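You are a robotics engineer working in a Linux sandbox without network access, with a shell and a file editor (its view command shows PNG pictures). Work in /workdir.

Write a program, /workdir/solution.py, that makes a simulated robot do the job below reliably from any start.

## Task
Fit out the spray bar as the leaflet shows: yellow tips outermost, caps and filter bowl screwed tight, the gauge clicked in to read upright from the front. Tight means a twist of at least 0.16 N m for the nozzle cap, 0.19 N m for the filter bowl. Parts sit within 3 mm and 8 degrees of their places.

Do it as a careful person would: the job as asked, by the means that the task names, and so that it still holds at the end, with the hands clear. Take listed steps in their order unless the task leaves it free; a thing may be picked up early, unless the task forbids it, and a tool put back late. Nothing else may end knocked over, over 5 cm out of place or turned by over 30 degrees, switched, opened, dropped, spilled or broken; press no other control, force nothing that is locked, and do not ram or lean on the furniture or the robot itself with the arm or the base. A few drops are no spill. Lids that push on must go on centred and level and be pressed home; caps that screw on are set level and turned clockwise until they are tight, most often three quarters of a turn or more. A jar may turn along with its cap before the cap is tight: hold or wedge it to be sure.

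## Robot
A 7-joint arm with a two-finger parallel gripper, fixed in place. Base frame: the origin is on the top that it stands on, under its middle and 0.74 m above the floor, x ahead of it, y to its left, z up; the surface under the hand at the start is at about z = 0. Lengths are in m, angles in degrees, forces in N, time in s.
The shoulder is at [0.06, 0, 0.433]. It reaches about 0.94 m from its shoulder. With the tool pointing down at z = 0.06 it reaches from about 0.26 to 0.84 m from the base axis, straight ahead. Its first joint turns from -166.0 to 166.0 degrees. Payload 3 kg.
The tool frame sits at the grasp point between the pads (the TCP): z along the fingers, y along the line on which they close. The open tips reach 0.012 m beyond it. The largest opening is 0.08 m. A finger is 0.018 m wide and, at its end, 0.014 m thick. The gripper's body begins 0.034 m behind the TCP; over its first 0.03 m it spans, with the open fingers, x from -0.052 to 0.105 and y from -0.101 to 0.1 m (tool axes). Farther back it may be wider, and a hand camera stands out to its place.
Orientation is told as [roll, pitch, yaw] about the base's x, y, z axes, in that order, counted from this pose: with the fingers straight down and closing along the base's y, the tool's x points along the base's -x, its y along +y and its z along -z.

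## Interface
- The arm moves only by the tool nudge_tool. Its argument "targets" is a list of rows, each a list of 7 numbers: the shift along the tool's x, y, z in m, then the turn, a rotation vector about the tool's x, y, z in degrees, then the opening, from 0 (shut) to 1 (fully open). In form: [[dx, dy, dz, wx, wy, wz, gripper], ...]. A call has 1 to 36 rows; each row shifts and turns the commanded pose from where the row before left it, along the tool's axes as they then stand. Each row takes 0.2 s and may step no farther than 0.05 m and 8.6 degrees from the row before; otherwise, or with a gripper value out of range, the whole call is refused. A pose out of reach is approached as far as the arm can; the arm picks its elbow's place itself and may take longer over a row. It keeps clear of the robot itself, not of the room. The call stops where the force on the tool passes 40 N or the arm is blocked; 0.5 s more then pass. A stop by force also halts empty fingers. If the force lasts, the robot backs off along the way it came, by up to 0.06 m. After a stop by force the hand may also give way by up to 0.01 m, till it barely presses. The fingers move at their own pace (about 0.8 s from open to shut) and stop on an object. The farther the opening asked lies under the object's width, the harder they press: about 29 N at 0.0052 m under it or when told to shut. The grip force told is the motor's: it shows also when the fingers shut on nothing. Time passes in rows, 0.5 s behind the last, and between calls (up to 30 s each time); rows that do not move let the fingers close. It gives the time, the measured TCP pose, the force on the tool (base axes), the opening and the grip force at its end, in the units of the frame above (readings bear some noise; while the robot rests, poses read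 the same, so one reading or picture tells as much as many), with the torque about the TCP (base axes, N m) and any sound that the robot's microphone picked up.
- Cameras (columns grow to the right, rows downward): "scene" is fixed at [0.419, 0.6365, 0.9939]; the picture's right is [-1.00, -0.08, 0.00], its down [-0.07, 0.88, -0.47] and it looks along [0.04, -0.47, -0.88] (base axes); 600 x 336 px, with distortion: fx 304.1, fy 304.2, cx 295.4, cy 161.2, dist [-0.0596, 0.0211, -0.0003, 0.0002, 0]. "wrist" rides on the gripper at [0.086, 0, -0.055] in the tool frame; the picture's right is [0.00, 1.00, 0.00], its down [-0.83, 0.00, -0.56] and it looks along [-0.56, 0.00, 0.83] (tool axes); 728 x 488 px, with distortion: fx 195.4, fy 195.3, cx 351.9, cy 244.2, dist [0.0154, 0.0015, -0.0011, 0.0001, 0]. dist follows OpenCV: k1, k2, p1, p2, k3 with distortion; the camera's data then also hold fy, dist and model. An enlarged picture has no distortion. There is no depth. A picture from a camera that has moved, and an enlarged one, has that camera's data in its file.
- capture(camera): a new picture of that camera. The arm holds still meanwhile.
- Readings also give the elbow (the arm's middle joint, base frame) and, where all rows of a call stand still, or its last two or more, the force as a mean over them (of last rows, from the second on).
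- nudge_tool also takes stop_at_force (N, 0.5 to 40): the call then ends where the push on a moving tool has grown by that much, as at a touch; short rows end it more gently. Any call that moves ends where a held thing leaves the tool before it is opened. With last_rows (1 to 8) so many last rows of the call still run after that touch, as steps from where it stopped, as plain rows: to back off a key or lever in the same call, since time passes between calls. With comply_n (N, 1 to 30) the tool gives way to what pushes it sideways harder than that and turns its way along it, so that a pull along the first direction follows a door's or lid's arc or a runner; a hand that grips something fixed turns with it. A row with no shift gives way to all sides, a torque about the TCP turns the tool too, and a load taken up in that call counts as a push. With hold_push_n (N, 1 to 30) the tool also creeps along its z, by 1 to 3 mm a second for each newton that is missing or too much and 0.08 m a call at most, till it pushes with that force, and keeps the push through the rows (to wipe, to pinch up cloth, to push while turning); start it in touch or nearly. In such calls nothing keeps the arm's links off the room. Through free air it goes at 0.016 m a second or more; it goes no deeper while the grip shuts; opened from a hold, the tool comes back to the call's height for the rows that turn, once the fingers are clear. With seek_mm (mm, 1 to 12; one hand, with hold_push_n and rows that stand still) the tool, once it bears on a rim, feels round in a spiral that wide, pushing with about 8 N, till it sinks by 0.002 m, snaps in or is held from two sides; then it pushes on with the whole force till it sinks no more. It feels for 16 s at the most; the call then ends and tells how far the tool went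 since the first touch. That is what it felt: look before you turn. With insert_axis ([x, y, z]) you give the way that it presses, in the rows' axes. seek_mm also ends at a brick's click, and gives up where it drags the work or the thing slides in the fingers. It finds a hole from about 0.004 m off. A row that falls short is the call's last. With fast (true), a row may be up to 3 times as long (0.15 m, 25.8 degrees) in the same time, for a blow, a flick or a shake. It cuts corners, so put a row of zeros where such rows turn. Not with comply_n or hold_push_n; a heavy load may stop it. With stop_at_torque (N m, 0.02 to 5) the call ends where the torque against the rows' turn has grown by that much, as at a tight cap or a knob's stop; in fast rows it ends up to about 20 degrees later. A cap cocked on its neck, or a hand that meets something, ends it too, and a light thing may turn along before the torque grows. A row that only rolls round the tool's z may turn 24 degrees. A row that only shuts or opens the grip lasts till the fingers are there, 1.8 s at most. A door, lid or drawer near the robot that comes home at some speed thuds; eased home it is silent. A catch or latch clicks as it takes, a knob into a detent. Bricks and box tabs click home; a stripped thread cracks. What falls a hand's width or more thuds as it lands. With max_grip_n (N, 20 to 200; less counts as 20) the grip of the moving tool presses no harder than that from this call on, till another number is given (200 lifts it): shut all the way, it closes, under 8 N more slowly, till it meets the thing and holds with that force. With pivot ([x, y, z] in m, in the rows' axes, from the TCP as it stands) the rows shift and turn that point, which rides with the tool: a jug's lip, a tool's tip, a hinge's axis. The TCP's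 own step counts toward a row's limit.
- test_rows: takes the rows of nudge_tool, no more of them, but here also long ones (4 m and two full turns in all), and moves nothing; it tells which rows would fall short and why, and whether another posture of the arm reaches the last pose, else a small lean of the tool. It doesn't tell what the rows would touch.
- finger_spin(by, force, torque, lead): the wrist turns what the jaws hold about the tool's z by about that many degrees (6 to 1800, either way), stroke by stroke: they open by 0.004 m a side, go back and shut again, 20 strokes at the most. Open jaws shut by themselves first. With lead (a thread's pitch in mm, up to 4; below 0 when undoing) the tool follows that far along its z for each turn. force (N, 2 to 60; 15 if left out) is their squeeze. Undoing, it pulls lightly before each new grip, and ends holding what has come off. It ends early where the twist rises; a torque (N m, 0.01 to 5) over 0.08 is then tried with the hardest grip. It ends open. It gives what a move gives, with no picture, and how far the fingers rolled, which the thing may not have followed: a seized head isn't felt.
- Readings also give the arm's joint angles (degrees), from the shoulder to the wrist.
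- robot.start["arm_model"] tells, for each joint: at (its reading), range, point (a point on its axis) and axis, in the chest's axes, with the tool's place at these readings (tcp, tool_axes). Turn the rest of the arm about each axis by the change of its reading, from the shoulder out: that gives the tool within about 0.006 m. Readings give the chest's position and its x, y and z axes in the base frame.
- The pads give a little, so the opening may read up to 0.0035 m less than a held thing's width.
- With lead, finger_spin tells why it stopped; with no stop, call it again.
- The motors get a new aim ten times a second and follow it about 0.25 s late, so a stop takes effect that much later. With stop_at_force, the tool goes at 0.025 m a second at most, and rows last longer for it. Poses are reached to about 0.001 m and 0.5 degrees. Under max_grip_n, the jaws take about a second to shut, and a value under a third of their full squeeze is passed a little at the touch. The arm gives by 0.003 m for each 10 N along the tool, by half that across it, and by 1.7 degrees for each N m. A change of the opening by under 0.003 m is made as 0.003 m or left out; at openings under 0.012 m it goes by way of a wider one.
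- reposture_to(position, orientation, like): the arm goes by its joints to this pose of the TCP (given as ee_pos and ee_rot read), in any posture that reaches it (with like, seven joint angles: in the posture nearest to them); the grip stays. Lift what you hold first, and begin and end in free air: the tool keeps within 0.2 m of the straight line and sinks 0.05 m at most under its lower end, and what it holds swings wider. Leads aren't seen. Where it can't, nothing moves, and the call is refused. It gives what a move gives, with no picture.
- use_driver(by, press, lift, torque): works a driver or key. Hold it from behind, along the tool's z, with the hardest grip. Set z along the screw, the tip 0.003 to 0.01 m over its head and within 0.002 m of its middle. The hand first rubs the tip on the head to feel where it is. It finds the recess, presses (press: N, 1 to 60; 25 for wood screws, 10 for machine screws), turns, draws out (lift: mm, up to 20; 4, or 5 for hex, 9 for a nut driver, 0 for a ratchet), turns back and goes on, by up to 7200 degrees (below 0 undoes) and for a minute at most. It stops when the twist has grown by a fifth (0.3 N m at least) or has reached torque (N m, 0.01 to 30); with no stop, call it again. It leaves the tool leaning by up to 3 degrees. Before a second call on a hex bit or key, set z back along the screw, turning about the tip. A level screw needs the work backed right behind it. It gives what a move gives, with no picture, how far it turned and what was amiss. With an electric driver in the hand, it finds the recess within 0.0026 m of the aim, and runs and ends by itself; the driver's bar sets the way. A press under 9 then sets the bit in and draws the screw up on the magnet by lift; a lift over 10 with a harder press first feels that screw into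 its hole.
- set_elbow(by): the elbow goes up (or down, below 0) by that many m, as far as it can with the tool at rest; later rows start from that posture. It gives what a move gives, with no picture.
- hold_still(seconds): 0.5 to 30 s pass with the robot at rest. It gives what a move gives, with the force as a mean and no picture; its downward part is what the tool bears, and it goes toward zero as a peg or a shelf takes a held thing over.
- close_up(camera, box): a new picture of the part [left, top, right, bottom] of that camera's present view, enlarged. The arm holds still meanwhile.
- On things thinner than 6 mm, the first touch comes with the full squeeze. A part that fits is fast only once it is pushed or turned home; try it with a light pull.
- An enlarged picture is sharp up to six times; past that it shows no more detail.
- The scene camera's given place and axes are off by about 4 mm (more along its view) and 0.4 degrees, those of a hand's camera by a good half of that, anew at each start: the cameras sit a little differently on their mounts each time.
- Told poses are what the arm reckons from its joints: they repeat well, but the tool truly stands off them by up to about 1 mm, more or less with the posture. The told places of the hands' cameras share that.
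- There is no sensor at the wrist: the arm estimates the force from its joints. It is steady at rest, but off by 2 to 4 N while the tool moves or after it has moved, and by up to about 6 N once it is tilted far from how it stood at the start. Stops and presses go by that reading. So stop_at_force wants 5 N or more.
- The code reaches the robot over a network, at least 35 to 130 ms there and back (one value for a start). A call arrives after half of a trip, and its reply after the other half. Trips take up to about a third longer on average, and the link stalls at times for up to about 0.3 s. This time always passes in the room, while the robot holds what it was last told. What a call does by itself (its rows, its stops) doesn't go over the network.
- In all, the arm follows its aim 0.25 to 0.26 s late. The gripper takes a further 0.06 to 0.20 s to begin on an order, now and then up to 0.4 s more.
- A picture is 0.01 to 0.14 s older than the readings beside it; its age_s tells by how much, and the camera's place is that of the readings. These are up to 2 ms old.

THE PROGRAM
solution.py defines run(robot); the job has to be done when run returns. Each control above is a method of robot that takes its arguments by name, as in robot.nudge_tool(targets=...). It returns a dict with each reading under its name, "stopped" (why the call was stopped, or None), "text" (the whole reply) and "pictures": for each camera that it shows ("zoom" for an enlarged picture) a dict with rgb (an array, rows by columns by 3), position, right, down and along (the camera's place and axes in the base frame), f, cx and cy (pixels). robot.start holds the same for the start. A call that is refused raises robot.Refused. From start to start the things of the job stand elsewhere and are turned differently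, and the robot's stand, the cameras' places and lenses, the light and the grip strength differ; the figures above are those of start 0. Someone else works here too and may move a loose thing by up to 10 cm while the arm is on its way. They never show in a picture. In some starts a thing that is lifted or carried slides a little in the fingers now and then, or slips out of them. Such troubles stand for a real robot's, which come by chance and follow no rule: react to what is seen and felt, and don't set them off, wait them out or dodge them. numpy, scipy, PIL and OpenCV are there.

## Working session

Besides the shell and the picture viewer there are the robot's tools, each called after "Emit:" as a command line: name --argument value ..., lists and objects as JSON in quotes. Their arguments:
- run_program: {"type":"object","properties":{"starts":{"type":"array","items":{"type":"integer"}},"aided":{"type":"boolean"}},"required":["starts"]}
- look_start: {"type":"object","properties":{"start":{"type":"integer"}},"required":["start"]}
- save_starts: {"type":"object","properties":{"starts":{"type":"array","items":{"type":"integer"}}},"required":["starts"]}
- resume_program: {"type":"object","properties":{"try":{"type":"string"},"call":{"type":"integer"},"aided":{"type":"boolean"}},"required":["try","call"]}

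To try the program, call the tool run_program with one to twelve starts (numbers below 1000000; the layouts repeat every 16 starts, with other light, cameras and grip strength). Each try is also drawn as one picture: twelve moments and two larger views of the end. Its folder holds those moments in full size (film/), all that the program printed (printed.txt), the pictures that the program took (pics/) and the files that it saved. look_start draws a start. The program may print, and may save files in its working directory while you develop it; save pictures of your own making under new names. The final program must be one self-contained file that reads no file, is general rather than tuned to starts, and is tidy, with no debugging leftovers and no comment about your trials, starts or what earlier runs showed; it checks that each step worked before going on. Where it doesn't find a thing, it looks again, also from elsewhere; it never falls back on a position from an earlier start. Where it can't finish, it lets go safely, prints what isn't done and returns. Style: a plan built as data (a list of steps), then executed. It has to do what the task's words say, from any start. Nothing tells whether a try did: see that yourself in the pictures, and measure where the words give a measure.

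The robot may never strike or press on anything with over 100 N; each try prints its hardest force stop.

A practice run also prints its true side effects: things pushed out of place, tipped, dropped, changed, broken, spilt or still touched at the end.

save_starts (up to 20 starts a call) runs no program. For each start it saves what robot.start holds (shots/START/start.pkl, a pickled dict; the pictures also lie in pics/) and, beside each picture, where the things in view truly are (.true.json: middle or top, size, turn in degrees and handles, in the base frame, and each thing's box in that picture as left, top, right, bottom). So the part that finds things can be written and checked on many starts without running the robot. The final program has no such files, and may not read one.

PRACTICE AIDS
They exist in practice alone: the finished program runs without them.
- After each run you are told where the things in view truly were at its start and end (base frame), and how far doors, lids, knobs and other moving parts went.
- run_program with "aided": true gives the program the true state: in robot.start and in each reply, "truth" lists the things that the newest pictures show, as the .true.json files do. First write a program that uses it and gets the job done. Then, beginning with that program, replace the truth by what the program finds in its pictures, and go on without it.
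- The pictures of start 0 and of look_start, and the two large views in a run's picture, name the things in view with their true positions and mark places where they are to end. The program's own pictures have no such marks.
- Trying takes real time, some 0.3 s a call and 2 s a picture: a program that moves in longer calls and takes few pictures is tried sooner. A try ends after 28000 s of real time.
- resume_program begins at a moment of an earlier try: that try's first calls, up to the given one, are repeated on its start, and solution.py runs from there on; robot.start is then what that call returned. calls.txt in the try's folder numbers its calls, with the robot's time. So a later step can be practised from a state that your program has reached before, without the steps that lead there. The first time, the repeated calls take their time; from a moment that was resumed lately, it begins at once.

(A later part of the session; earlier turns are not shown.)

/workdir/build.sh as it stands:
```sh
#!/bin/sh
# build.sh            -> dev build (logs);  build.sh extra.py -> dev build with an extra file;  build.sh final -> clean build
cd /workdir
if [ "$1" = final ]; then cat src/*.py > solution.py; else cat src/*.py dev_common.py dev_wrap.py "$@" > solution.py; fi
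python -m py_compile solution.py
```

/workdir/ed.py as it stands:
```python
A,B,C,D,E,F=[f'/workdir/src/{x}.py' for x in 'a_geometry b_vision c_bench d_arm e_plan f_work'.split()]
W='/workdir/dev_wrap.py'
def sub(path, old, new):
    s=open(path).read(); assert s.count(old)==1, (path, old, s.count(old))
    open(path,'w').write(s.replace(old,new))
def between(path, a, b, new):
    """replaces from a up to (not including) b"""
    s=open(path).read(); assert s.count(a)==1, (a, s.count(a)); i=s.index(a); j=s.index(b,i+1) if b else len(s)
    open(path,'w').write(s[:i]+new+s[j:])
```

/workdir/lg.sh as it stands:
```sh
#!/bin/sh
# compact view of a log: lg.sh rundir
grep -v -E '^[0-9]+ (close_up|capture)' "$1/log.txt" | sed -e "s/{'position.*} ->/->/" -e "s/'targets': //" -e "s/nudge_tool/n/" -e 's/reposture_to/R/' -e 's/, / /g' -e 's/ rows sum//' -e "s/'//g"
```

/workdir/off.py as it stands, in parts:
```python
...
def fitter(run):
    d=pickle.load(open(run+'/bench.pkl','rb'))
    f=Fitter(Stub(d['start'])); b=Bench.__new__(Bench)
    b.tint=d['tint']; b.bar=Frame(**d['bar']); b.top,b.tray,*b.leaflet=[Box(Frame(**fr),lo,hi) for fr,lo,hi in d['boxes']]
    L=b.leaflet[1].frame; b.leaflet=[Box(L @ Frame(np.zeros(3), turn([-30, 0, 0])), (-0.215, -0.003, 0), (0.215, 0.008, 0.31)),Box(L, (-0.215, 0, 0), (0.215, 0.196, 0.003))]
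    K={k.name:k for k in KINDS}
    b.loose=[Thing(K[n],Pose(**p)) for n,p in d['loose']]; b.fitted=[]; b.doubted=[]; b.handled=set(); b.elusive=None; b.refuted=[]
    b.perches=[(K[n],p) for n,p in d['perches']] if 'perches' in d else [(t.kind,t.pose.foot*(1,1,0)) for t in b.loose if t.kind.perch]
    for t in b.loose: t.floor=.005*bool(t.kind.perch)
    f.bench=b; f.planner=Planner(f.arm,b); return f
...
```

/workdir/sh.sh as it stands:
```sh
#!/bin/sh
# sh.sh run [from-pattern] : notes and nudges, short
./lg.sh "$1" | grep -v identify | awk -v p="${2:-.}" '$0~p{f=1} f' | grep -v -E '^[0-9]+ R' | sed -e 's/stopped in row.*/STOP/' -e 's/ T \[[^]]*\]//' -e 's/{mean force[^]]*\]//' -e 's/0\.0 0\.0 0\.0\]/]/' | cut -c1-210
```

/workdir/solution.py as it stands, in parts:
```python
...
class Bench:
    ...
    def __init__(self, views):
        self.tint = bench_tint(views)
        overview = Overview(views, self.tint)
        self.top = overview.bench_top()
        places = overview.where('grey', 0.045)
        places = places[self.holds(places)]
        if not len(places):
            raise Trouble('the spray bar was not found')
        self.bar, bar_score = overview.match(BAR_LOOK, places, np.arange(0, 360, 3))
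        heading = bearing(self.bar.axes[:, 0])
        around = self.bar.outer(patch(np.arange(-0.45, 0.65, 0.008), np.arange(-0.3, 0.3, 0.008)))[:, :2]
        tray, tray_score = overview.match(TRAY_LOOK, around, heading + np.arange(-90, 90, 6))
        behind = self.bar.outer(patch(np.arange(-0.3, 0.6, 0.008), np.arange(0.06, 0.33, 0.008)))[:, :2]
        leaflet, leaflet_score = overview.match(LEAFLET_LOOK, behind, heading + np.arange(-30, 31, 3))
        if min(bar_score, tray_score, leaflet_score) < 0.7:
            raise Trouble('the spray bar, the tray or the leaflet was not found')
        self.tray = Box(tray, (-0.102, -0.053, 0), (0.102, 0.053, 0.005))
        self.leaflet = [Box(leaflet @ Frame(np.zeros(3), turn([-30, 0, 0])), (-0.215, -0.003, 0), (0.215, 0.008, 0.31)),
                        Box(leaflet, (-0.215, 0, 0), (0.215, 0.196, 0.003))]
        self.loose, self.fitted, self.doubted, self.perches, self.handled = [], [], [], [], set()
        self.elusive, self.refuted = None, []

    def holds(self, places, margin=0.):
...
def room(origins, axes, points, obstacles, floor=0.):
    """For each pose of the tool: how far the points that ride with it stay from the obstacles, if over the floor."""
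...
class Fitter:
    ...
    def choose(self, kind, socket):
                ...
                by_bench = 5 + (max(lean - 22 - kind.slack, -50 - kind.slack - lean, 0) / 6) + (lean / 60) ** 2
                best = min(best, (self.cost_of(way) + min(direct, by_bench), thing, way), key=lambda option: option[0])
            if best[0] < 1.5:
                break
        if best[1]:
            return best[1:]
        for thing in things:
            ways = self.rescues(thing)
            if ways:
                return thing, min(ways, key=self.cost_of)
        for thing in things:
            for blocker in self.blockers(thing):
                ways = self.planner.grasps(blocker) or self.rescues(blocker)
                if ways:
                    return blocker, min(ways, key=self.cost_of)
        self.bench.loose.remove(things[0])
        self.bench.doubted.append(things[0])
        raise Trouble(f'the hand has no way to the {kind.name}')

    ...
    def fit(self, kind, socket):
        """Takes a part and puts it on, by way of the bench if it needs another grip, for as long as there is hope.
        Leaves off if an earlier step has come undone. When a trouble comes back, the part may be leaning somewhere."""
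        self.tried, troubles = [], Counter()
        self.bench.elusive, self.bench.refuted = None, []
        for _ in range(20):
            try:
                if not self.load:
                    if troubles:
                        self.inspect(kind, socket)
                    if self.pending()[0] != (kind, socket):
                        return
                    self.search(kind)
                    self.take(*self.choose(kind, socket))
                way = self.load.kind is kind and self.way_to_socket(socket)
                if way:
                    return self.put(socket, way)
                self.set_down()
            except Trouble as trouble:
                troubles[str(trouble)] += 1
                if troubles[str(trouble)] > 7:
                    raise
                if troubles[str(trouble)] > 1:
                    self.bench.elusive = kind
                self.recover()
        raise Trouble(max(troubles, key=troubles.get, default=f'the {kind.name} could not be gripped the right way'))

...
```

```bash
cd /workdir; cat src/e_plan.py
```

```text
# ---------------------------------------------------------------- planning

HEADINGS, LEANS = np.arange(0, 360, 10), np.arange(-90, 71, 10)
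TRAVEL_LAYER = Box(BASE, (-2, -2, -1), (2, 2, 0.048))
POINTS_AT_ONCE = 100_000  # bounds the memory that a search for room takes


def hand_points(gap, pitch):
    """Points on the hand's body and on its fingers, in the tool frame."""
    return (np.vstack([box.skin(pitch) for box in HAND_BODY]),
            np.vstack([box.skin(pitch / 2) for box in finger_boxes(gap)]))


def room(origins, axes, points, obstacles, floor=0.):
    """For each pose of the tool: how far the points that ride with it stay from the obstacles, if over the floor."""
    if len(origins) > 1 and len(origins) * len(points) > POINTS_AT_ONCE:
        halves = zip(np.array_split(origins, 2), np.array_split(axes, 2))
        return np.concatenate([room(*half, points, obstacles, floor) for half in halves])
    nearest, span = np.full(len(origins), 0.05), np.linalg.norm(points, axis=1).max()
    placed = points @ axes.transpose(0, 2, 1) + origins[:, None]
    for obstacle in obstacles:
        near = (obstacle.distance(origins) < span + nearest) & (nearest > floor)
        if near.any():
            nearest[near] = np.minimum(nearest[near], obstacle.distance(placed[near]).min(1))
    return nearest


def pad_reach(direction):
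    """How far a pad reaches from its middle along a direction of the tool frame."""
    return np.abs(direction[..., ::2]) @ PAD_HALF[::2]


def grasp_frame(kind, pose, axes, floor=0.):
    """The tool's frame for holding a part with given tool axes, with the pads clear of the floor.
    A flat part on the floor is taken near the lowest corner of the pads."""
    upside_down = pose.axis[2] < -0.9
    middle = pose.at(kind.waist[0] + 0.004 if upside_down else max(kind.grip, kind.lowest + pad_reach(pose.axis @ axes)))
    corner = axes[:, ::2] @ (-np.sign(axes[2, ::2].round(1)) * PAD_HALF[::2])
    middle[2] = max(middle[2], floor + 0.0012 - corner[2])
    if pose.at(kind.waist.mean())[2] < floor + 0.005:
        middle[:2] -= 0.7 * corner[:2]
    return Frame(middle - axes @ PAD_MIDDLE, axes)


def bite(thing, origins, axes):
    """For each pose of the tool: how far inside both pads the part's waist comes to lie."""
    kind, pose = thing.kind, thing.pose
    aside = unit(axes[:, :, 1] - (axes[:, :, 1] @ pose.axis)[:, None] * pose.axis) * kind.width / 2
    line = pose.at(np.linspace(*kind.waist, 12)[:, None])
    depths = [PAD_HALF - np.abs((line + (side * aside - origins)[:, None]) @ axes - PAD_MIDDLE) for side in (-1, 1)]
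    return np.min(depths, -1).max(-1).min(0)


def opening_for(kind, askew=False):
    return 2 * kind.shape.radius + 0.011 + 0.006 * askew


def between_pads(held):
    """The pose, in the tool frame, into which the closing fingers bring a part."""
    return Pose(held.foot * (1, 0, 1), unit(held.axis * (1, 0, 1)))


def upright_lean(held):
    """The tool's lean at which a held part stands upright."""
    return np.degrees(np.arctan2(-held.axis[0], -held.axis[2]))


def upright_axes(held, heading):
    """Tool axes near a heading with which a held part stands upright."""
    axes = tool_axes(heading, upright_lean(held))
    return turn(np.degrees(np.cross(axes @ held.axis, UP))) @ axes


def shortest_path(postures, is_free):
    """The indices that lead from the first posture to the second on free straight lines, or None."""
    steps = np.abs(postures[:, None] - postures) * (1, 1.5, 1, 1.5, 0.5, 0.5, 0.2)
    lengths, checked = np.linalg.norm(steps, axis=2) + 15, set()
    for _ in range(400):
        total, before = dijkstra(lengths, indices=1, return_predecessors=True)
        if np.isinf(total[0]):
            break
        path = [0]
        while path[-1] != 1:
            path.append(before[path[-1]])
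        for a, b in set(zip(path, path[1:])) - checked:
            line = np.linspace(postures[a], postures[b], int(np.abs(postures[a] - postures[b]).max() / 2) + 3)
            if not (is_free(line[::6]).all() and is_free(line).all()):
                lengths[a, b] = lengths[b, a] = np.inf
                break
            checked.add((a, b))
        else:
            return path
    return None


@dataclass
class Way:
    """How the hand gets to a goal: it hovers in a posture, goes straight to a point over the goal, then down.
    An askew grip only serves to carry a part to a better place."""
    goal: Frame
    lift: np.ndarray
    hover: np.ndarray
    posture: np.ndarray
    opening: float
    cost: float
    index: int
    askew: bool = False

    @property
    def heading(self):
        return bearing(self.goal.axes[:, 1]) - 90


class Planner:
    def __init__(self, arm, bench):
        self.arm, self.bench, self.model = arm, bench, arm.model
        self.chance = np.random.default_rng(0)

    def clearances(self, origins, axes, lifts, hovers, gap, obstacles, load=None):
        """The least room that the hand, and its load above the goal, have along each way."""
        body, fingers = hand_points(gap, 0.014)
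        least = np.full(len(origins), 0.05)
        above = [(lifts + (hovers - lifts) * k / 4, True) for k in range(1, 5)]
        for shift, loaded in ((0 * lifts, False), (lifts, False), *above):
            free = least > 0
            if free.any():
                at, turned = (origins + shift)[free], axes[free]
                riders = np.vstack([fingers, load]) if loaded and load is not None else fingers
                least[free] = np.minimum(least[free], np.minimum(room(at, turned, body, [self.bench.top] + obstacles),
                                                                 room(at, turned, riders, obstacles)))
        return least

    def posture_costs(self, postures):
        margin = np.minimum(postures - self.model.low, self.model.high - postures)
        stretched = np.maximum(62 - postures[:, 3], 0)
        return (np.maximum(14 - margin, 0) ** 2).sum(1) / 100 + (stretched / 14) ** 2 + np.abs(postures[:, [2, 4]]).sum(1) / 200

    def solve(self, origins, axes, postures, obstacles):
        """Postures near the given ones for poses of the tool, and their costs: infinite where they won't do."""
        postures, reached = self.model.inverse(origins, axes, postures)
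        links = self.model.link_clearance(postures, [self.bench.top] + obstacles)
        costs = self.posture_costs(postures) + np.maximum(1 - links / 0.03, 0)
        return postures, np.where(reached & (links > 0.003) & (postures[:, 3] > 28), costs, np.inf)

    def postures(self, origins, axes, obstacles, floor=0.):
        """The postures for those poses of the tool that leave room for the hand: the pose's index, posture and cost."""
        indices = np.flatnonzero(room(origins, axes, hand_points(0, 0.06)[0], [self.bench.top] + obstacles, floor) > floor)
        if not len(indices):
            return indices, np.zeros((0, 7)), np.zeros(0)
        seeds = self.model.seeds(origins[indices], axes[indices])
        indices = np.repeat(indices, seeds.shape[1])
        postures, costs = self.solve(origins[indices], axes[indices], seeds.reshape(-1, 7), obstacles)
        return tuple(array[np.isfinite(costs)] for array in (indices, postures, costs))

    def ways(self, goals, lift, rise, gap, obstacles, load=None, peek=0.):
        """The free ways to the goals, best first. The hand hovers by rise over a goal and by peek beyond it,
        or back along the fingers, and comes down the last stretch by lift."""
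        origins, axes = np.array([goal.origin for goal in goals]), np.array([goal.axes for goal in goals])
        indices, postures, costs = self.postures(origins, axes, obstacles)
        options = []
        for index in np.unique(indices):
            _, across, along = axes[index].T
            if abs(across[2]) < 0.1:
                options.append((index, UP * rise + np.cross(across, UP) * peek))
            if 0.4 < -along[2] < 0.99 and not peek:
                options.append((index, UP * lift + along * (rise - lift) / along[2]))
        if not options:
            return []
        chosen, hovers = map(np.array, zip(*options))
        spare = self.clearances(origins[chosen], axes[chosen], UP * lift + 0 * hovers, hovers, gap, obstacles, load)
        option, row = np.nonzero((chosen[:, None] == indices) & (spare[:, None] > 0.0015))
        if not len(row):
            return []
        indices, hovers, spare = chosen[option], hovers[option], spare[option]
        postures, hover_costs = self.solve(origins[indices] + hovers, axes[indices], postures[row], obstacles)
        aside = np.abs((bearing(axes[indices, :, 1]) - bearing(origins[indices] - self.model.shoulder) + 90) % 360 - 180)
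        costs = (np.maximum(costs[row], hover_costs) + 3 * np.maximum(1 - spare / 0.012, 0) ** 2
                 + aside / 500 + np.hypot(*hovers[:, :2].T))
        found = {}
        for k in np.argsort(costs)[:np.isfinite(costs).sum()]:
            found.setdefault(indices[k], Way(goals[indices[k]], UP * lift, hovers[k], postures[k], gap, costs[k], indices[k]))
        return list(found.values())

    def approaches(self, thing, goals, obstacles, gap, askew=False):
        """The ways to the goals, from where the fingers hover well over a loose part."""
        rise = max(0.084, thing.solid.skin(1)[:, 2].max() + 0.035) - np.median([goal.origin[2] for goal in goals])
        rise = max(rise, 0.072 - min(thing.pose.foot[2], 0.015))
        lift = {GAUGE: 0.024, SEAL: 0.01}.get(thing.kind, 0. if askew else 0.004)
        return [replace(way, askew=askew) for way in self.ways(goals, lift, rise, gap, obstacles)]

    def grasps(self, thing):
        """The ways to take hold of a loose part with the pads square to it."""
        kind, pose = thing.kind, thing.pose
        if pose.is_lying:
            turns = lattice(bearing(pose.axis) + np.array([0, 180]), np.arange(-60, 41, 4))
        else:
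            turns = lattice(HEADINGS, np.arange(-60, 41, 10))
        goals = [grasp_frame(kind, pose, tool_axes(*angles), thing.floor) for angles in turns]
        rims = kind.shape.rims(pose)
        goals = [goal for goal in goals if clearance(goal.inner(rims), HAND_BODY).min() > 0.003]
        return self.approaches(thing, goals, self.bench.obstacles(pose, thing.floor), opening_for(kind))

    def end_grips(self, thing):
        """The ways to take a lying part by its two ends, for when it has rolled against something.
        Caps and the bowl are left out, since a finger would get caught in them."""
        pose, length, goals = thing.pose, thing.kind.shape.height, []
        if abs(pose.axis[2]) > 0.25 or thing.kind not in (STRAINER, YELLOW_TIP, BLUE_TIP, ELEMENT):
            return []
        headings = bearing(pose.axis) + lattice([-90, 90], np.arange(-21, 22, 7)).sum(1)
        for heading, lean, aside in lattice(headings, np.arange(-60, 41, 5), [0, -0.005, 0.005]):
            axes, middle = tool_axes(heading, lean), pose.at(length / 2) + level(heading) * aside
            middle[2] = max(middle[2], thing.floor + 0.0015 + pad_reach(axes[2]))
            goals.append(Frame(middle - axes @ PAD_MIDDLE, axes))
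        return self.approaches(thing, goals, [thing.solid, *self.bench.obstacles(pose, thing.floor)], length + 0.014, askew=True)

    def pinches(self, thing):
        """The ways to get a part out of a tight corner, with the hand askew to it. Heading, lean, roll and
        the part's place on the pads are varied round those that leave the most room and hold it best."""
        thing.settle()
        kind, pose, ways = thing.kind, thing.pose, []
        obstacles, gap = self.bench.obstacles(pose), opening_for(kind, askew=True)
        trials = lattice(np.arange(0, 360, 8), np.arange(-66, 41, 6), np.arange(-32, 33, 8), [0], [0], [0])
        for spread in (1, 0.8, 0.6, 0.45, 0.3, 0.2, 0.15, 0):
            axes = turn(trials[:, :1] * UP) @ turn(trials[:, 1:2] * (0, -1, 0)) @ TOOL_DOWN @ turn(trials[:, 2:3] * (1, 0, 0))
            origins = pose.at(kind.waist.mean()) - axes @ PAD_MIDDLE + trials[:, 3:]
            skews, bites = np.abs(axes[:, :, 1] @ pose.axis), bite(thing, origins, axes)
            rows = np.flatnonzero((skews < 0.6) & (bites > 0.003))
            indices, _, costs = self.postures(origins[rows], axes[rows], obstacles, -0.02)
            strain = np.full(len(trials), np.inf)
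            np.minimum.at(strain, rows[indices], costs)
            rows = np.flatnonzero(np.isfinite(strain))
            if not len(rows):
                return []
            points = np.vstack(hand_points(gap, 0.005 + 0.012 * spread))
            spare = np.minimum(room(origins[rows], axes[rows], points, [self.bench.top, thing.solid, *obstacles], -0.02), 0.008)
            aside = np.abs(((pose.at(kind.waist.mean()) - origins[rows]) * axes[rows, :, 1]).sum(1))
            flaws = (0.004 * skews[rows] + 0.2 * aside - np.minimum(2 * spare, 0.005 + 0.2 * spare)
                     - 0.8 * np.minimum(bites[rows], 0.007)) / MM + 0.3 * strain[rows]
            best = np.argsort(flaws)[:40]
            rows, flaws, spare = rows[best], flaws[best], spare[best]
            if spread < 0.5:
                found = self.approaches(thing, list(map(Frame, origins[rows], axes[rows])), obstacles, gap, askew=True)
                ways += [replace(way, cost=way.cost + flaws[way.index]) for way in found if spare[way.index] > 0.001]
            changes = self.chance.normal(0, spread, (25, len(rows), 6)) * (4, 4, 4, 0.003, 0.003, 0.003)
            trials = np.vstack([trials[rows], *(trials[rows] + changes)])
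        return ways

    def placings(self, kind, socket, goals, load=None, peek=0.):
        """The ways to bring a part to its socket with the tool at one of the goals."""
        way_in = kind.entry - kind.seat
        return self.ways(goals, way_in + 0.004, way_in + 0.016, opening_for(kind),
                         self.bench.obstacles(self.bench.socket(socket)), load, peek)

    def free_spots(self, kind, near):
        """Places on the bench where a part can stand and be taken from straight above, the handiest first."""
        spots = patch(np.arange(-0.3, 0.8, 0.02), np.arange(-0.7, 0.7, 0.02))
        reach = np.linalg.norm((spots - self.model.shoulder)[:, :2], axis=1)
        spots = spots[self.bench.holds(spots[:, :2], 0.08) & (reach > 0.31) & (reach < 0.66)]
        obstacles = self.bench.obstacles()
        low = clearance(spots + UP * 0.01, obstacles) - kind.shape.radius
        high = clearance(spots + UP * 0.09, [*self.bench.leaflet, *self.bench.walls(), *ROBOT_BODY])
        costs = np.linalg.norm(spots - near, axis=1) + 8 * np.maximum(0.08 - low, 0) + 4 * np.maximum(0.16 - high, 0)
        chosen = []
        for spot in spots[np.argsort(costs)][np.sort(costs) < 1.2]:
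            if len(chosen) < 8 and all(np.linalg.norm(spot - other) > 0.06 for other in chosen):
                chosen.append(spot)
        return chosen

    def route(self, posture, load, refused):
        """Postures that lead from the arm's to the given one on free straight lines of the joints.
        They keep off the beginnings of the refused stretches."""
        points = np.vstack([*hand_points(self.arm.gap, 0.03), *([] if load is None else [load])])
        obstacles = self.bench.obstacles()

        def spare(postures):
            tcp, axes, _, _ = self.model.forward(postures)
            return tcp, np.minimum(room(tcp, axes, points, obstacles + [TRAVEL_LAYER]),
                                   self.model.link_clearance(postures, obstacles + [self.bench.top]))

        ends = np.array([self.arm.posture, posture])
        end_points, end_room = spare(ends)

        def is_free(postures):
            tcp, free = spare(postures)
            needed = (end_room - 0.003 + 0.15 * np.linalg.norm(tcp[:, None] - end_points, axis=2)).min(1)
            for start, end in refused:
                barrier = start + unit(end - start) * min(10, np.linalg.norm(end - start) / 2)
                free[np.linalg.norm(postures - barrier, axis=1) < 0.9 * np.linalg.norm(barrier - start)] = -1
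            return free > np.minimum(needed, 0.02)

        for scatter in (0, 25, 70):
            nodes = self.waypoints(ends, scatter)
            nodes = np.vstack([ends, nodes[is_free(nodes)]])
            path = shortest_path(nodes, is_free)
            if path:
                return nodes[path[1:]]
        raise Trouble('the arm has no free route')

    def waypoints(self, ends, scatter):
        """Postures above two given ones and between them, and a number that are scattered round each."""
        tcp, axes, _, _ = self.model.forward(ends)
        raised = [self.model.inverse(tcp + UP * rise, axes, ends) for rise in (0.025, 0.06, 0.12, 0.2)]
        high = self.model.seeds(tcp, axes)[:, 0] * (1, 0, 0, 0, 0, 0, 1) + (0, -12, 0, 132, 0, 56, 0)
        blends = [np.linspace(*(ends + (high - ends) * share), 4) for share in (0.06, 0.12, 0.2, 0.35, 0.6, 1)]
        blends += [ends + (high - ends) * (0, share, 0, share, 0, 0, 0) for share in (0.5, 1)]
        blends += list(ends + (high - ends) * self.chance.random((scatter, 2, 7)) + self.chance.normal(0, 15, (scatter, 2, 7)))
        nodes = np.vstack([postures[reached] for postures, reached in raised] + blends)
        return np.clip(nodes, self.model.low + 3, self.model.high - 3)
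```

```bash
cd /workdir; ./sh.sh runs/059_start252 | grep -E "^  # (>|!!|choose|OFFSET)" | grep -v -E "recover|search" | cut -c1-170 | tail -50
```

```text
  # > look_at ([0.544 0.191 0.0] 0.24)
  # > look_at ([0.014 -0.346 0.0] 0.24)
  # > look_at ([0.748 -0.025 0.0] 0.24)
  # > look_at ([0.279 -0.53 0.0] 0.24)
  # > look_at ([0.404 0.362 0.0] 0.24)
  # > look_at ([-0.153 -0.175 0.0] 0.24)
  # > look_at ([0.738 0.313 0.0] 0.24)
  # > look_at ([0.931 0.17 0.0] 0.24)
  # > look_at ([0.533 0.565 0.0] 0.24)
  # > look_at ([0.601 -0.052 0.001] 0.2)
  # !! TROUBLE in choose the hand has no way to the seal
  # > look_at ([0.601 -0.053 0.2] 0.22)
  # > inspect (seal port 4)
  # > look_at ([0.391 -0.049 0.0] 0.24)
  # > look_at ([0.224 -0.185 0.0] 0.24)
  # > look_at ([0.602 -0.187 0.0] 0.24)
  # > look_at ([0.397 -0.402 0.0] 0.24)
  # > look_at ([0.19 0.205 0.0] 0.24)
  # > look_at ([0.025 0.042 0.0] 0.24)
  # > look_at ([0.06 -0.335 0.0] 0.24)
  # > look_at ([0.572 0.181 0.0] 0.24)
  # > look_at ([0.226 -0.527 0.0] 0.24)
  # > look_at ([0.799 -0.06 0.0] 0.24)
  # > look_at ([-0.175 -0.124 0.0] 0.24)
  # > look_at ([0.334 0.416 0.0] 0.24)
  # > look_at ([0.742 0.317 0.0] 0.24)
  # > look_at ([0.933 0.155 0.0] 0.24)
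  # > look_at ([0.556 0.559 0.0] 0.24)
  # > look_at ([0.601 -0.051 0.0] 0.2)
  # !! TROUBLE in choose the hand has no way to the seal
  # > look_at ([0.601 -0.051 0.2] 0.22)
  # > inspect (seal port 4)
  # > look_at ([0.352 -0.013 0.0] 0.24)
  # > look_at ([0.262 -0.145 0.0] 0.24)
  # > look_at ([0.583 -0.184 0.0] 0.24)
  # > look_at ([0.394 -0.389 0.0] 0.24)
  # > look_at ([0.189 0.205 0.0] 0.24)
  # > look_at ([0.584 0.129 0.0] 0.24)
  # > look_at ([0.01 0.013 0.0] 0.24)
  # > look_at ([0.066 -0.333 0.0] 0.24)
  # > look_at ([0.735 -0.07 0.0] 0.24)
  # > look_at ([0.366 0.346 0.0] 0.24)
  # > look_at ([0.201 -0.544 0.0] 0.24)
  # > look_at ([-0.164 -0.131 0.0] 0.24)
  # > look_at ([0.743 0.336 0.0] 0.24)
  # > look_at ([0.899 0.162 0.0] 0.24)
  # > look_at ([0.546 0.529 0.0] 0.24)
  # > look_at ([0.601 -0.052 0.001] 0.2)
  # !! TROUBLE in choose the hand has no way to the seal
  # > retire ()
```

```bash
cd /workdir; python - <<'E'
from ed import *
sub(C,"        self.elusive, self.refuted = None, []\n","        self.elusive, self.refuted, self.crowded = None, [], []\n")
sub(F,"        self.bench.elusive, self.bench.refuted = None, []\n","        self.bench.elusive, self.bench.refuted, self.bench.crowded = None, [], []\n")
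sub(F,"""                if ways:
                    return blocker, min(ways, key=self.cost_of)
""","""                if ways:
                    self.bench.crowded.append(thing.pose.foot)
                    return blocker, min(ways, key=self.cost_of)
""")
sub(E,'''        """Places on the bench where a part can stand and be taken from straight above, the handiest first."""
''','''        """Places on the bench where a part can stand and be taken from straight above, the handiest first.
        They keep away from where the hand has needed more room."""
''')
sub(E,"""(reach > 0.31) & (reach < 0.66)]
""","""(reach > 0.31) & (reach < 0.66)]
        for place in self.bench.crowded:
            spots = spots[np.linalg.norm(spots - place, axis=1) > 0.15]
""")
E
sed -i 's/b.elusive=None; b.refuted=\[\]/b.elusive=None; b.refuted=[]; b.crowded=[]/' off.py
cp -r src src_bak13; ./build.sh final; awk 'length>130' solution.py | wc -l; grep -c "print(" solution.py; md5sum solution.py; python -m pyflakes solution.py 2>&1 | head; cat src/a_geometry.py src/d_arm.py
```

```text
0
1
8c380dfee05592913400c825fdaea46a  solution.py
python3.13: No module named pyflakes
"""Fits out the pretreat spray bar: finds the parts with the wrist camera and puts them on in the leaflet's order."""
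from collections import Counter
from contextlib import contextmanager, suppress
from dataclasses import dataclass, replace

import cv2
import numpy as np
from scipy import ndimage
from scipy.sparse.csgraph import dijkstra
from scipy.spatial.transform import Rotation

MM = 1e-3
UP = np.array([0., 0., 1.])
TOOL_DOWN = np.diag([-1., 1., -1.])


class Trouble(Exception):
    """Something did not go as it should."""


# ---------------------------------------------------------------- geometry

def unit(vector):
    return vector / np.maximum(np.linalg.norm(vector, axis=-1, keepdims=True), 1e-12)


def turn(rotation_vector):
    """The matrix of a rotation vector given in degrees."""
    return Rotation.from_rotvec(rotation_vector, degrees=True).as_matrix()


def angle_between(a, b):
    return np.degrees(np.arccos(np.clip(unit(a) @ unit(b), -1, 1)))


def bearing(vector):
    return np.degrees(np.arctan2(vector[..., 1], vector[..., 0]))


def level(heading):
    """The level unit vector of a heading."""
    return np.array([np.cos(np.radians(heading)), np.sin(np.radians(heading)), 0.])


def tool_axes(heading, lean=0.):
    """Tool axes with the camera facing the heading and the fingers leaning that way from straight down."""
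    return turn(UP * heading) @ turn([0, -lean, 0]) @ TOOL_DOWN


def lattice(*ranges):
    """All combinations of the ranges, one to a row."""
    return np.stack(np.meshgrid(*ranges, indexing='ij'), -1).reshape(-1, len(ranges))


@dataclass
class Frame:
    """An origin and three axes (columns)."""
    origin: np.ndarray
    axes: np.ndarray

    @staticmethod
    def on_bench(x, y, heading):
        return Frame(np.array([x, y, 0.]), turn(UP * heading))

    def outer(self, points):
        return np.asarray(points) @ self.axes.T + self.origin

    def inner(self, points):
        return (np.asarray(points) - self.origin) @ self.axes

    def __matmul__(self, other):
        return Frame(self.outer(other.origin), self.axes @ other.axes)

    def inverse(self):
        return Frame(-self.origin @ self.axes, self.axes.T)

    def shifted(self, by):
        return Frame(self.origin + by, self.axes)


BASE = Frame(np.zeros(3), np.eye(3))


@dataclass
class Pose:
    """Where a round part is: the middle of its foot, and its axis from the foot to the head."""
    foot: np.ndarray
    axis: np.ndarray

    def at(self, height):
        return self.foot + self.axis * height

    def outer(self, frame):
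        return Pose(frame.outer(self.foot), frame.axes @ self.axis)

    def inner(self, frame):
        return Pose(frame.inner(self.foot), self.axis @ frame.axes)

    @property
    def is_lying(self):
        return abs(self.axis[2]) < 0.9


class Box:
    def __init__(self, frame, low, high):
        self.frame, self.low, self.high = frame, np.minimum(low, high), np.maximum(low, high)

    def distance(self, points):
        beyond = np.abs(self.frame.inner(points) - (self.low + self.high) / 2) - (self.high - self.low) / 2
        return np.linalg.norm(np.maximum(beyond, 0), axis=-1) + np.minimum(beyond.max(-1), 0)

    def hides(self, eye, points, margin=0.):
        """Which of the points lie behind the box, seen from the eye."""
        start = self.frame.inner(eye)
        way = self.frame.inner(points) - start + 1e-12
        a, b = (self.low - margin - start) / way, (self.high + margin - start) / way
        near, far = np.minimum(a, b).max(-1), np.maximum(a, b).min(-1)
        return (near < far) & (near < 1) & (far > 0)

    def grown(self, by):
        return Box(self.frame, self.low - by, self.high + by)

    def skin(self, pitch):
        """Points all over the surface."""
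        points = lattice(*(np.linspace(a, b, int(np.ceil((b - a) / pitch)) + 1) for a, b in zip(self.low, self.high)))
        return self.frame.outer(points[(np.isclose(points, self.low) | np.isclose(points, self.high)).any(1)])


class Cylinder:
    def __init__(self, pose, radius, height):
        self.pose, self.radius, self.height = pose, radius, height

    def distance(self, points):
        offset = points - self.pose.at(self.height / 2)
        along = offset @ self.pose.axis
        out = np.sqrt(np.maximum((offset * offset).sum(-1) - along ** 2, 0)) - self.radius
        over = np.abs(along) - self.height / 2
        return np.hypot(np.maximum(out, 0), np.maximum(over, 0)) + np.minimum(np.maximum(out, over), 0)

    def hides(self, eye, points, margin=0.):
        return self.distance(np.linspace(eye, points, 60)).min(0) < margin

    def grown(self, by):
        return Cylinder(Pose(self.pose.at(-by), self.pose.axis), self.radius + by, self.height + 2 * by)

    def skin(self, pitch):
        """Points all over the mantle."""
        across = unit(np.cross(self.pose.axis, [0.48, 0.64, 0.6]))
        angle, height = lattice(np.linspace(0, 2 * np.pi, 16, endpoint=False),
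                                np.linspace(0, self.height, int(self.height / pitch) + 2)).T[..., None]
        return self.pose.at(height) + self.radius * (across * np.cos(angle) + np.cross(self.pose.axis, across) * np.sin(angle))


def clearance(points, obstacles):
    """The distance from each point to the nearest obstacle."""
    nearest = np.ones(points.shape[:-1])
    for obstacle in obstacles:
        nearest = np.minimum(nearest, obstacle.distance(points))
    return nearest


# ---------------------------------------------------------------- the robot's own shape

PAD_MIDDLE, PAD_HALF = np.array([0., 0., 0.0034]), np.array([0.009, 0.04, 0.0086])
STAND = Box(BASE, (-0.22, -0.132, 0.062), (0.145, 0.222, 0.102))
ROBOT_BODY = [
    STAND,
    Box(BASE, (-0.10, -0.10, 0.10), (0.07, 0.10, 0.25)),
    Cylinder(Pose(np.array([0.06, 0., 0.10]), UP), 0.074, 0.40),
    Cylinder(Pose(np.array([0.06, 0., 0.10]), UP), 0.094, 0.13),  # the berth that the arm gives its own base
    Cylinder(Pose(np.array([-0.17, 0.17, 0.10]), UP), 0.05, 1.2),
]
HAND_BODY = [
    Box(BASE, (-0.021, -0.101, -0.055), (0.021, 0.101, -0.034)),
    Box(BASE, (-0.027, -0.103, -0.075), (0.027, 0.103, -0.055)),
    Box(BASE, (-0.032, -0.104, -0.106), (0.032, 0.104, -0.075)),
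    Box(BASE, (-0.052, -0.016, -0.086), (-0.025, 0.016, -0.045)),
    Box(BASE, (0.03, -0.006, -0.098), (0.08, 0.006, -0.066)),
    Box(Frame(np.array([0.086, 0., -0.055]), turn([0, -34, 0])), (-0.015, -0.015, -0.028), (0.015, 0.015, 0.)),
]


def finger_boxes(gap):
    """The two fingers in the tool frame: pad, shank and root."""
    return [Box(BASE, (-half, side * (gap / 2 + inside), top), (half, side * (gap / 2 + outside), bottom))
            for side in (-1, 1)
            for half, inside, outside, top, bottom in ((0.009, 0., 0.0145, -0.006, 0.012),
                                                       (0.010, 0.009, 0.022, -0.018, -0.006),
                                                       (0.011, 0.013, 0.027, -0.034, -0.018))]


# ---------------------------------------------------------------- the arm

class Kinematics:
    """The arm's model, for many postures at once."""

    def __init__(self, start):
        model = start['arm_model']
        chest = Frame(np.array(start['chest position']), np.array(start['chest axes']).T)
        self.rest = np.array(model['at'])
        self.low, self.high = np.array(model['range']).T
        self.points, self.hinges = chest.outer(model['point']), unit(np.array(model['axis']) @ chest.axes.T)
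        self.tool = chest @ Frame(np.array(model['tcp']), Rotation.from_matrix(np.array(model['tool_axes']).T).as_matrix())
        self.shoulder = self.points[1]

    def forward(self, postures):
        """TCP, tool axes, and a point and the axis of each joint."""
        rotation, shift = np.tile(np.eye(3), (len(postures), 1, 1)), np.zeros((len(postures), 3))
        points, hinges = [], []
        for point, hinge, angle in zip(self.points, self.hinges, (postures - self.rest).T):
            points.append(rotation @ point + shift)
            hinges.append(rotation @ hinge)
            rotation = rotation @ turn(angle[:, None] * hinge)
            shift = points[-1] - rotation @ point
        return rotation @ self.tool.origin + shift, rotation @ self.tool.axes, np.stack(points, 1), np.stack(hinges, 1)

    def frames(self, postures):
        return list(map(Frame, *self.forward(postures)[:2]))

    def inverse(self, origins, axes, postures, margin=3.):
        """Postures near the given ones that reach the poses, and which of them do."""
        for _ in range(30):
            tcp, now, points, hinges = self.forward(postures)
            twist = Rotation.from_matrix(axes @ now.transpose(0, 2, 1)).as_rotvec()
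            error = np.hstack([origins - tcp, 0.3 * twist])
            slopes = np.concatenate([np.cross(hinges, tcp[:, None] - points), 0.3 * hinges], 2)
            for _ in range(2):
                normal = slopes.transpose(0, 2, 1) @ slopes + 2e-4 * np.eye(6)
                step = np.degrees(slopes @ np.linalg.solve(normal, error[..., None]))[..., 0]
                stuck = ((postures <= self.low + margin) & (step < 0)) | ((postures >= self.high - margin) & (step > 0))
                slopes = slopes * ~stuck[..., None]
            step *= np.minimum(1, 20 / (np.abs(step).max(1, keepdims=True) + 1e-9))
            postures = np.clip(postures + step, self.low + margin, self.high - margin)
        return postures, np.linalg.norm(error, axis=1) < 3e-4

    def seeds(self, origins, axes):
        """First guesses for each pose: the plain posture, and the wrist swung to either side."""
        azimuth = bearing(origins - self.shoulder)
        heading = bearing(axes[:, :, 1]) - 90
        guesses = []
        for swing in ((0, 0, 0, 0), (-28, 9, -95, 77), (28, -9, 95, -77), (25, -39, -55, 45), (-25, 39, 55, -45)):
            roll = (azimuth - heading + swing[3] + 225) % 360 - 225
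            guesses.append(np.stack([azimuth + swing[0], 30 + 0 * roll, swing[1] + 0 * roll, 135 + 0 * roll,
                                     swing[2] + 0 * roll, 15 + 0 * roll, roll], 1))
        return np.clip(np.stack(guesses, 1), self.low, self.high)

    def link_clearance(self, postures, obstacles):
        """How far the links from the elbow to the flange stay from the obstacles."""
        tcp, axes, points, hinges = self.forward(postures)
        elbow, wrist, pointing = points[:, 3], points[:, 4], axes[:, :, 2]
        balls = [(elbow + (wrist - elbow) * share, radius)
                 for share, radius in ((0, 0.09), (0.25, 0.08), (0.5, 0.08), (0.75, 0.085), (1, 0.075))]
        balls += [(wrist + hinges[:, 5] * 0.085, 0.063), (wrist + hinges[:, 5] * 0.075 - unit(wrist - elbow) * 0.09, 0.05)]
        balls += [(tcp - pointing * back, radius) for back, radius in ((0.13, 0.047), (0.17, 0.05), (0.21, 0.055), (0.25, 0.05))]
        centres = np.stack([centre for centre, _ in balls], 1)
        return (clearance(centres, obstacles) - [radius for _, radius in balls]).min(1)


class Arm:
    """Moves the tool and takes pictures. The rows of a move add up on the commanded pose, which aim follows."""

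    def __init__(self, robot):
        self.robot, self.model = robot, Kinematics(robot.start)
        self.heard, self.lost_hold = '', False
        self.read(robot.start)
        self.aim, self.opening = self.tool, min(self.gap, 0.08)
        self.lens = robot.start['pictures']['wrist']
        self.told_mount = self.mount = self.tool.inverse() @ self.told_camera(self.lens)

    def read(self, reply):
        self.reply = reply
        axes = Rotation.from_euler('xyz', reply['ee_rot'], degrees=True).as_matrix() @ TOOL_DOWN
        self.tool = Frame(np.array(reply['ee_pos']), axes)
        self.posture, self.gap = np.array(reply['joint angles']), reply['finger_gap']
        self.heard += str(reply.get('heard') or '')
        self.lost_hold |= 'left the tool' in str(reply['stopped'])
        return reply['stopped']

    def call(self, control, **arguments):
        """Runs a control that leaves the tool wherever it ends."""
        stopped = self.read(getattr(self.robot, control)(**arguments))
        self.aim = self.tool
        return stopped

    def move(self, goal, step=0.03, opening=None, rest=0, **options):
        """Moves the tool along a straight line. Gives the reason if it was stopped."""
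        if opening is not None:
            self.opening = opening
        shift = goal.origin - self.aim.origin
        twist = Rotation.from_matrix(self.aim.axes.T @ goal.axes).as_rotvec(degrees=True)
        count = int(max(1, np.ceil(np.linalg.norm(shift) / step), np.ceil(np.linalg.norm(twist) / 6)))
        grip = float(np.clip(self.opening / 0.08, 0, 1))
        rows = [[*(shift / count @ self.aim.axes @ turn(twist * k / count)).tolist(), *(twist / count).tolist(), grip]
                for k in range(count)] + [[0.] * 6 + [grip]] * rest
        for first in range(0, len(rows), 36):
            stopped = self.read(self.robot.nudge_tool(targets=rows[first:first + 36], **options))
            if stopped:
                self.aim = self.tool
                return stopped
        strayed = np.linalg.norm(self.tool.origin - goal.origin) > 1.3 * MM
        self.aim = self.tool if strayed else goal
        return None

    def reach(self, goal, step=0.03):
        """A move through free air that has to arrive."""
        for _ in range(3):
            stopped = self.move(goal, step)
            if stopped and 'left the tool' not in stopped:
                raise Trouble(f'the arm was stopped ({stopped})')
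            if self.aim is goal:
                return
        if np.linalg.norm(self.tool.origin - goal.origin) > 3 * MM:
            raise Trouble('the arm fell short')

    def set_opening(self, opening, **options):
        self.move(self.aim, opening=opening, **options)

    def swing(self, goal, posture, splits=3):
        """Goes to a pose by the joints; in halves, if the whole is refused. Tells whether the arm got there."""
        angles = Rotation.from_matrix(goal.axes @ TOOL_DOWN).as_euler('xyz', degrees=True)
        try:
            stopped = self.call('reposture_to', position=goal.origin.tolist(), orientation=angles.tolist(),
                                like=posture.tolist())
        except self.robot.Refused:
            halfway = (self.posture + posture) / 2
            return splits > 0 and self.swing(self.model.frames(halfway[None])[0], halfway, splits - 1) \
                and self.swing(goal, posture, splits - 1)
        if stopped or np.linalg.norm(self.tool.origin - goal.origin) > 5 * MM:
            raise Trouble(f'the arm did not arrive ({stopped})')
        self.aim = goal
        return True

    @staticmethod
    def told_camera(picture):
        axes = np.stack([picture['right'], picture['down'], picture['along']], 1)
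        return Frame(np.array(picture['position']), Rotation.from_matrix(axes).as_matrix())

    def picture(self, point=None, width=None):
        """The wrist camera's whole picture, or one enlarged to show that width around a point."""
        self.read(self.robot.hold_still(seconds=0.5))
        if point is None:
            return self.robot.capture(camera='wrist')['pictures']['wrist']
        whole = View(self.lens, self.tool @ self.mount)
        zoom = np.clip(whole.size[1] / (width * whole.pixels_per_metre(point)), 1.2, 6)
        half = whole.size / zoom / 2
        middle = np.clip(whole.project(point), half, whole.size - half)
        box = [int(edge) for edge in (*(middle - half), *(middle + half))]
        return self.robot.close_up(camera='wrist', box=box)['pictures']['zoom']

    def blockers(self, tool):
        return [Box(tool @ box.frame, box.low, box.high) for box in finger_boxes(self.gap) + HAND_BODY[:1]]

    def look(self, point=None, width=None):
        picture = self.picture(point, width)
        tool = self.told_camera(picture) @ self.told_mount.inverse()
        view = View(picture, tool @ self.mount, self.blockers(tool))
        view.tool = tool
        return view

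    def calibrate(self, pictures, views):
        """Finds the camera's true place from pictures of the open fingers, and corrects the views taken so far."""
        mount, quality = fit_mount(pictures, self.told_mount)
        if quality < 0.5:
            raise Trouble('the fingers were not seen clearly')
        self.mount = mount
        for view in views:
            view.camera = view.tool @ mount
```

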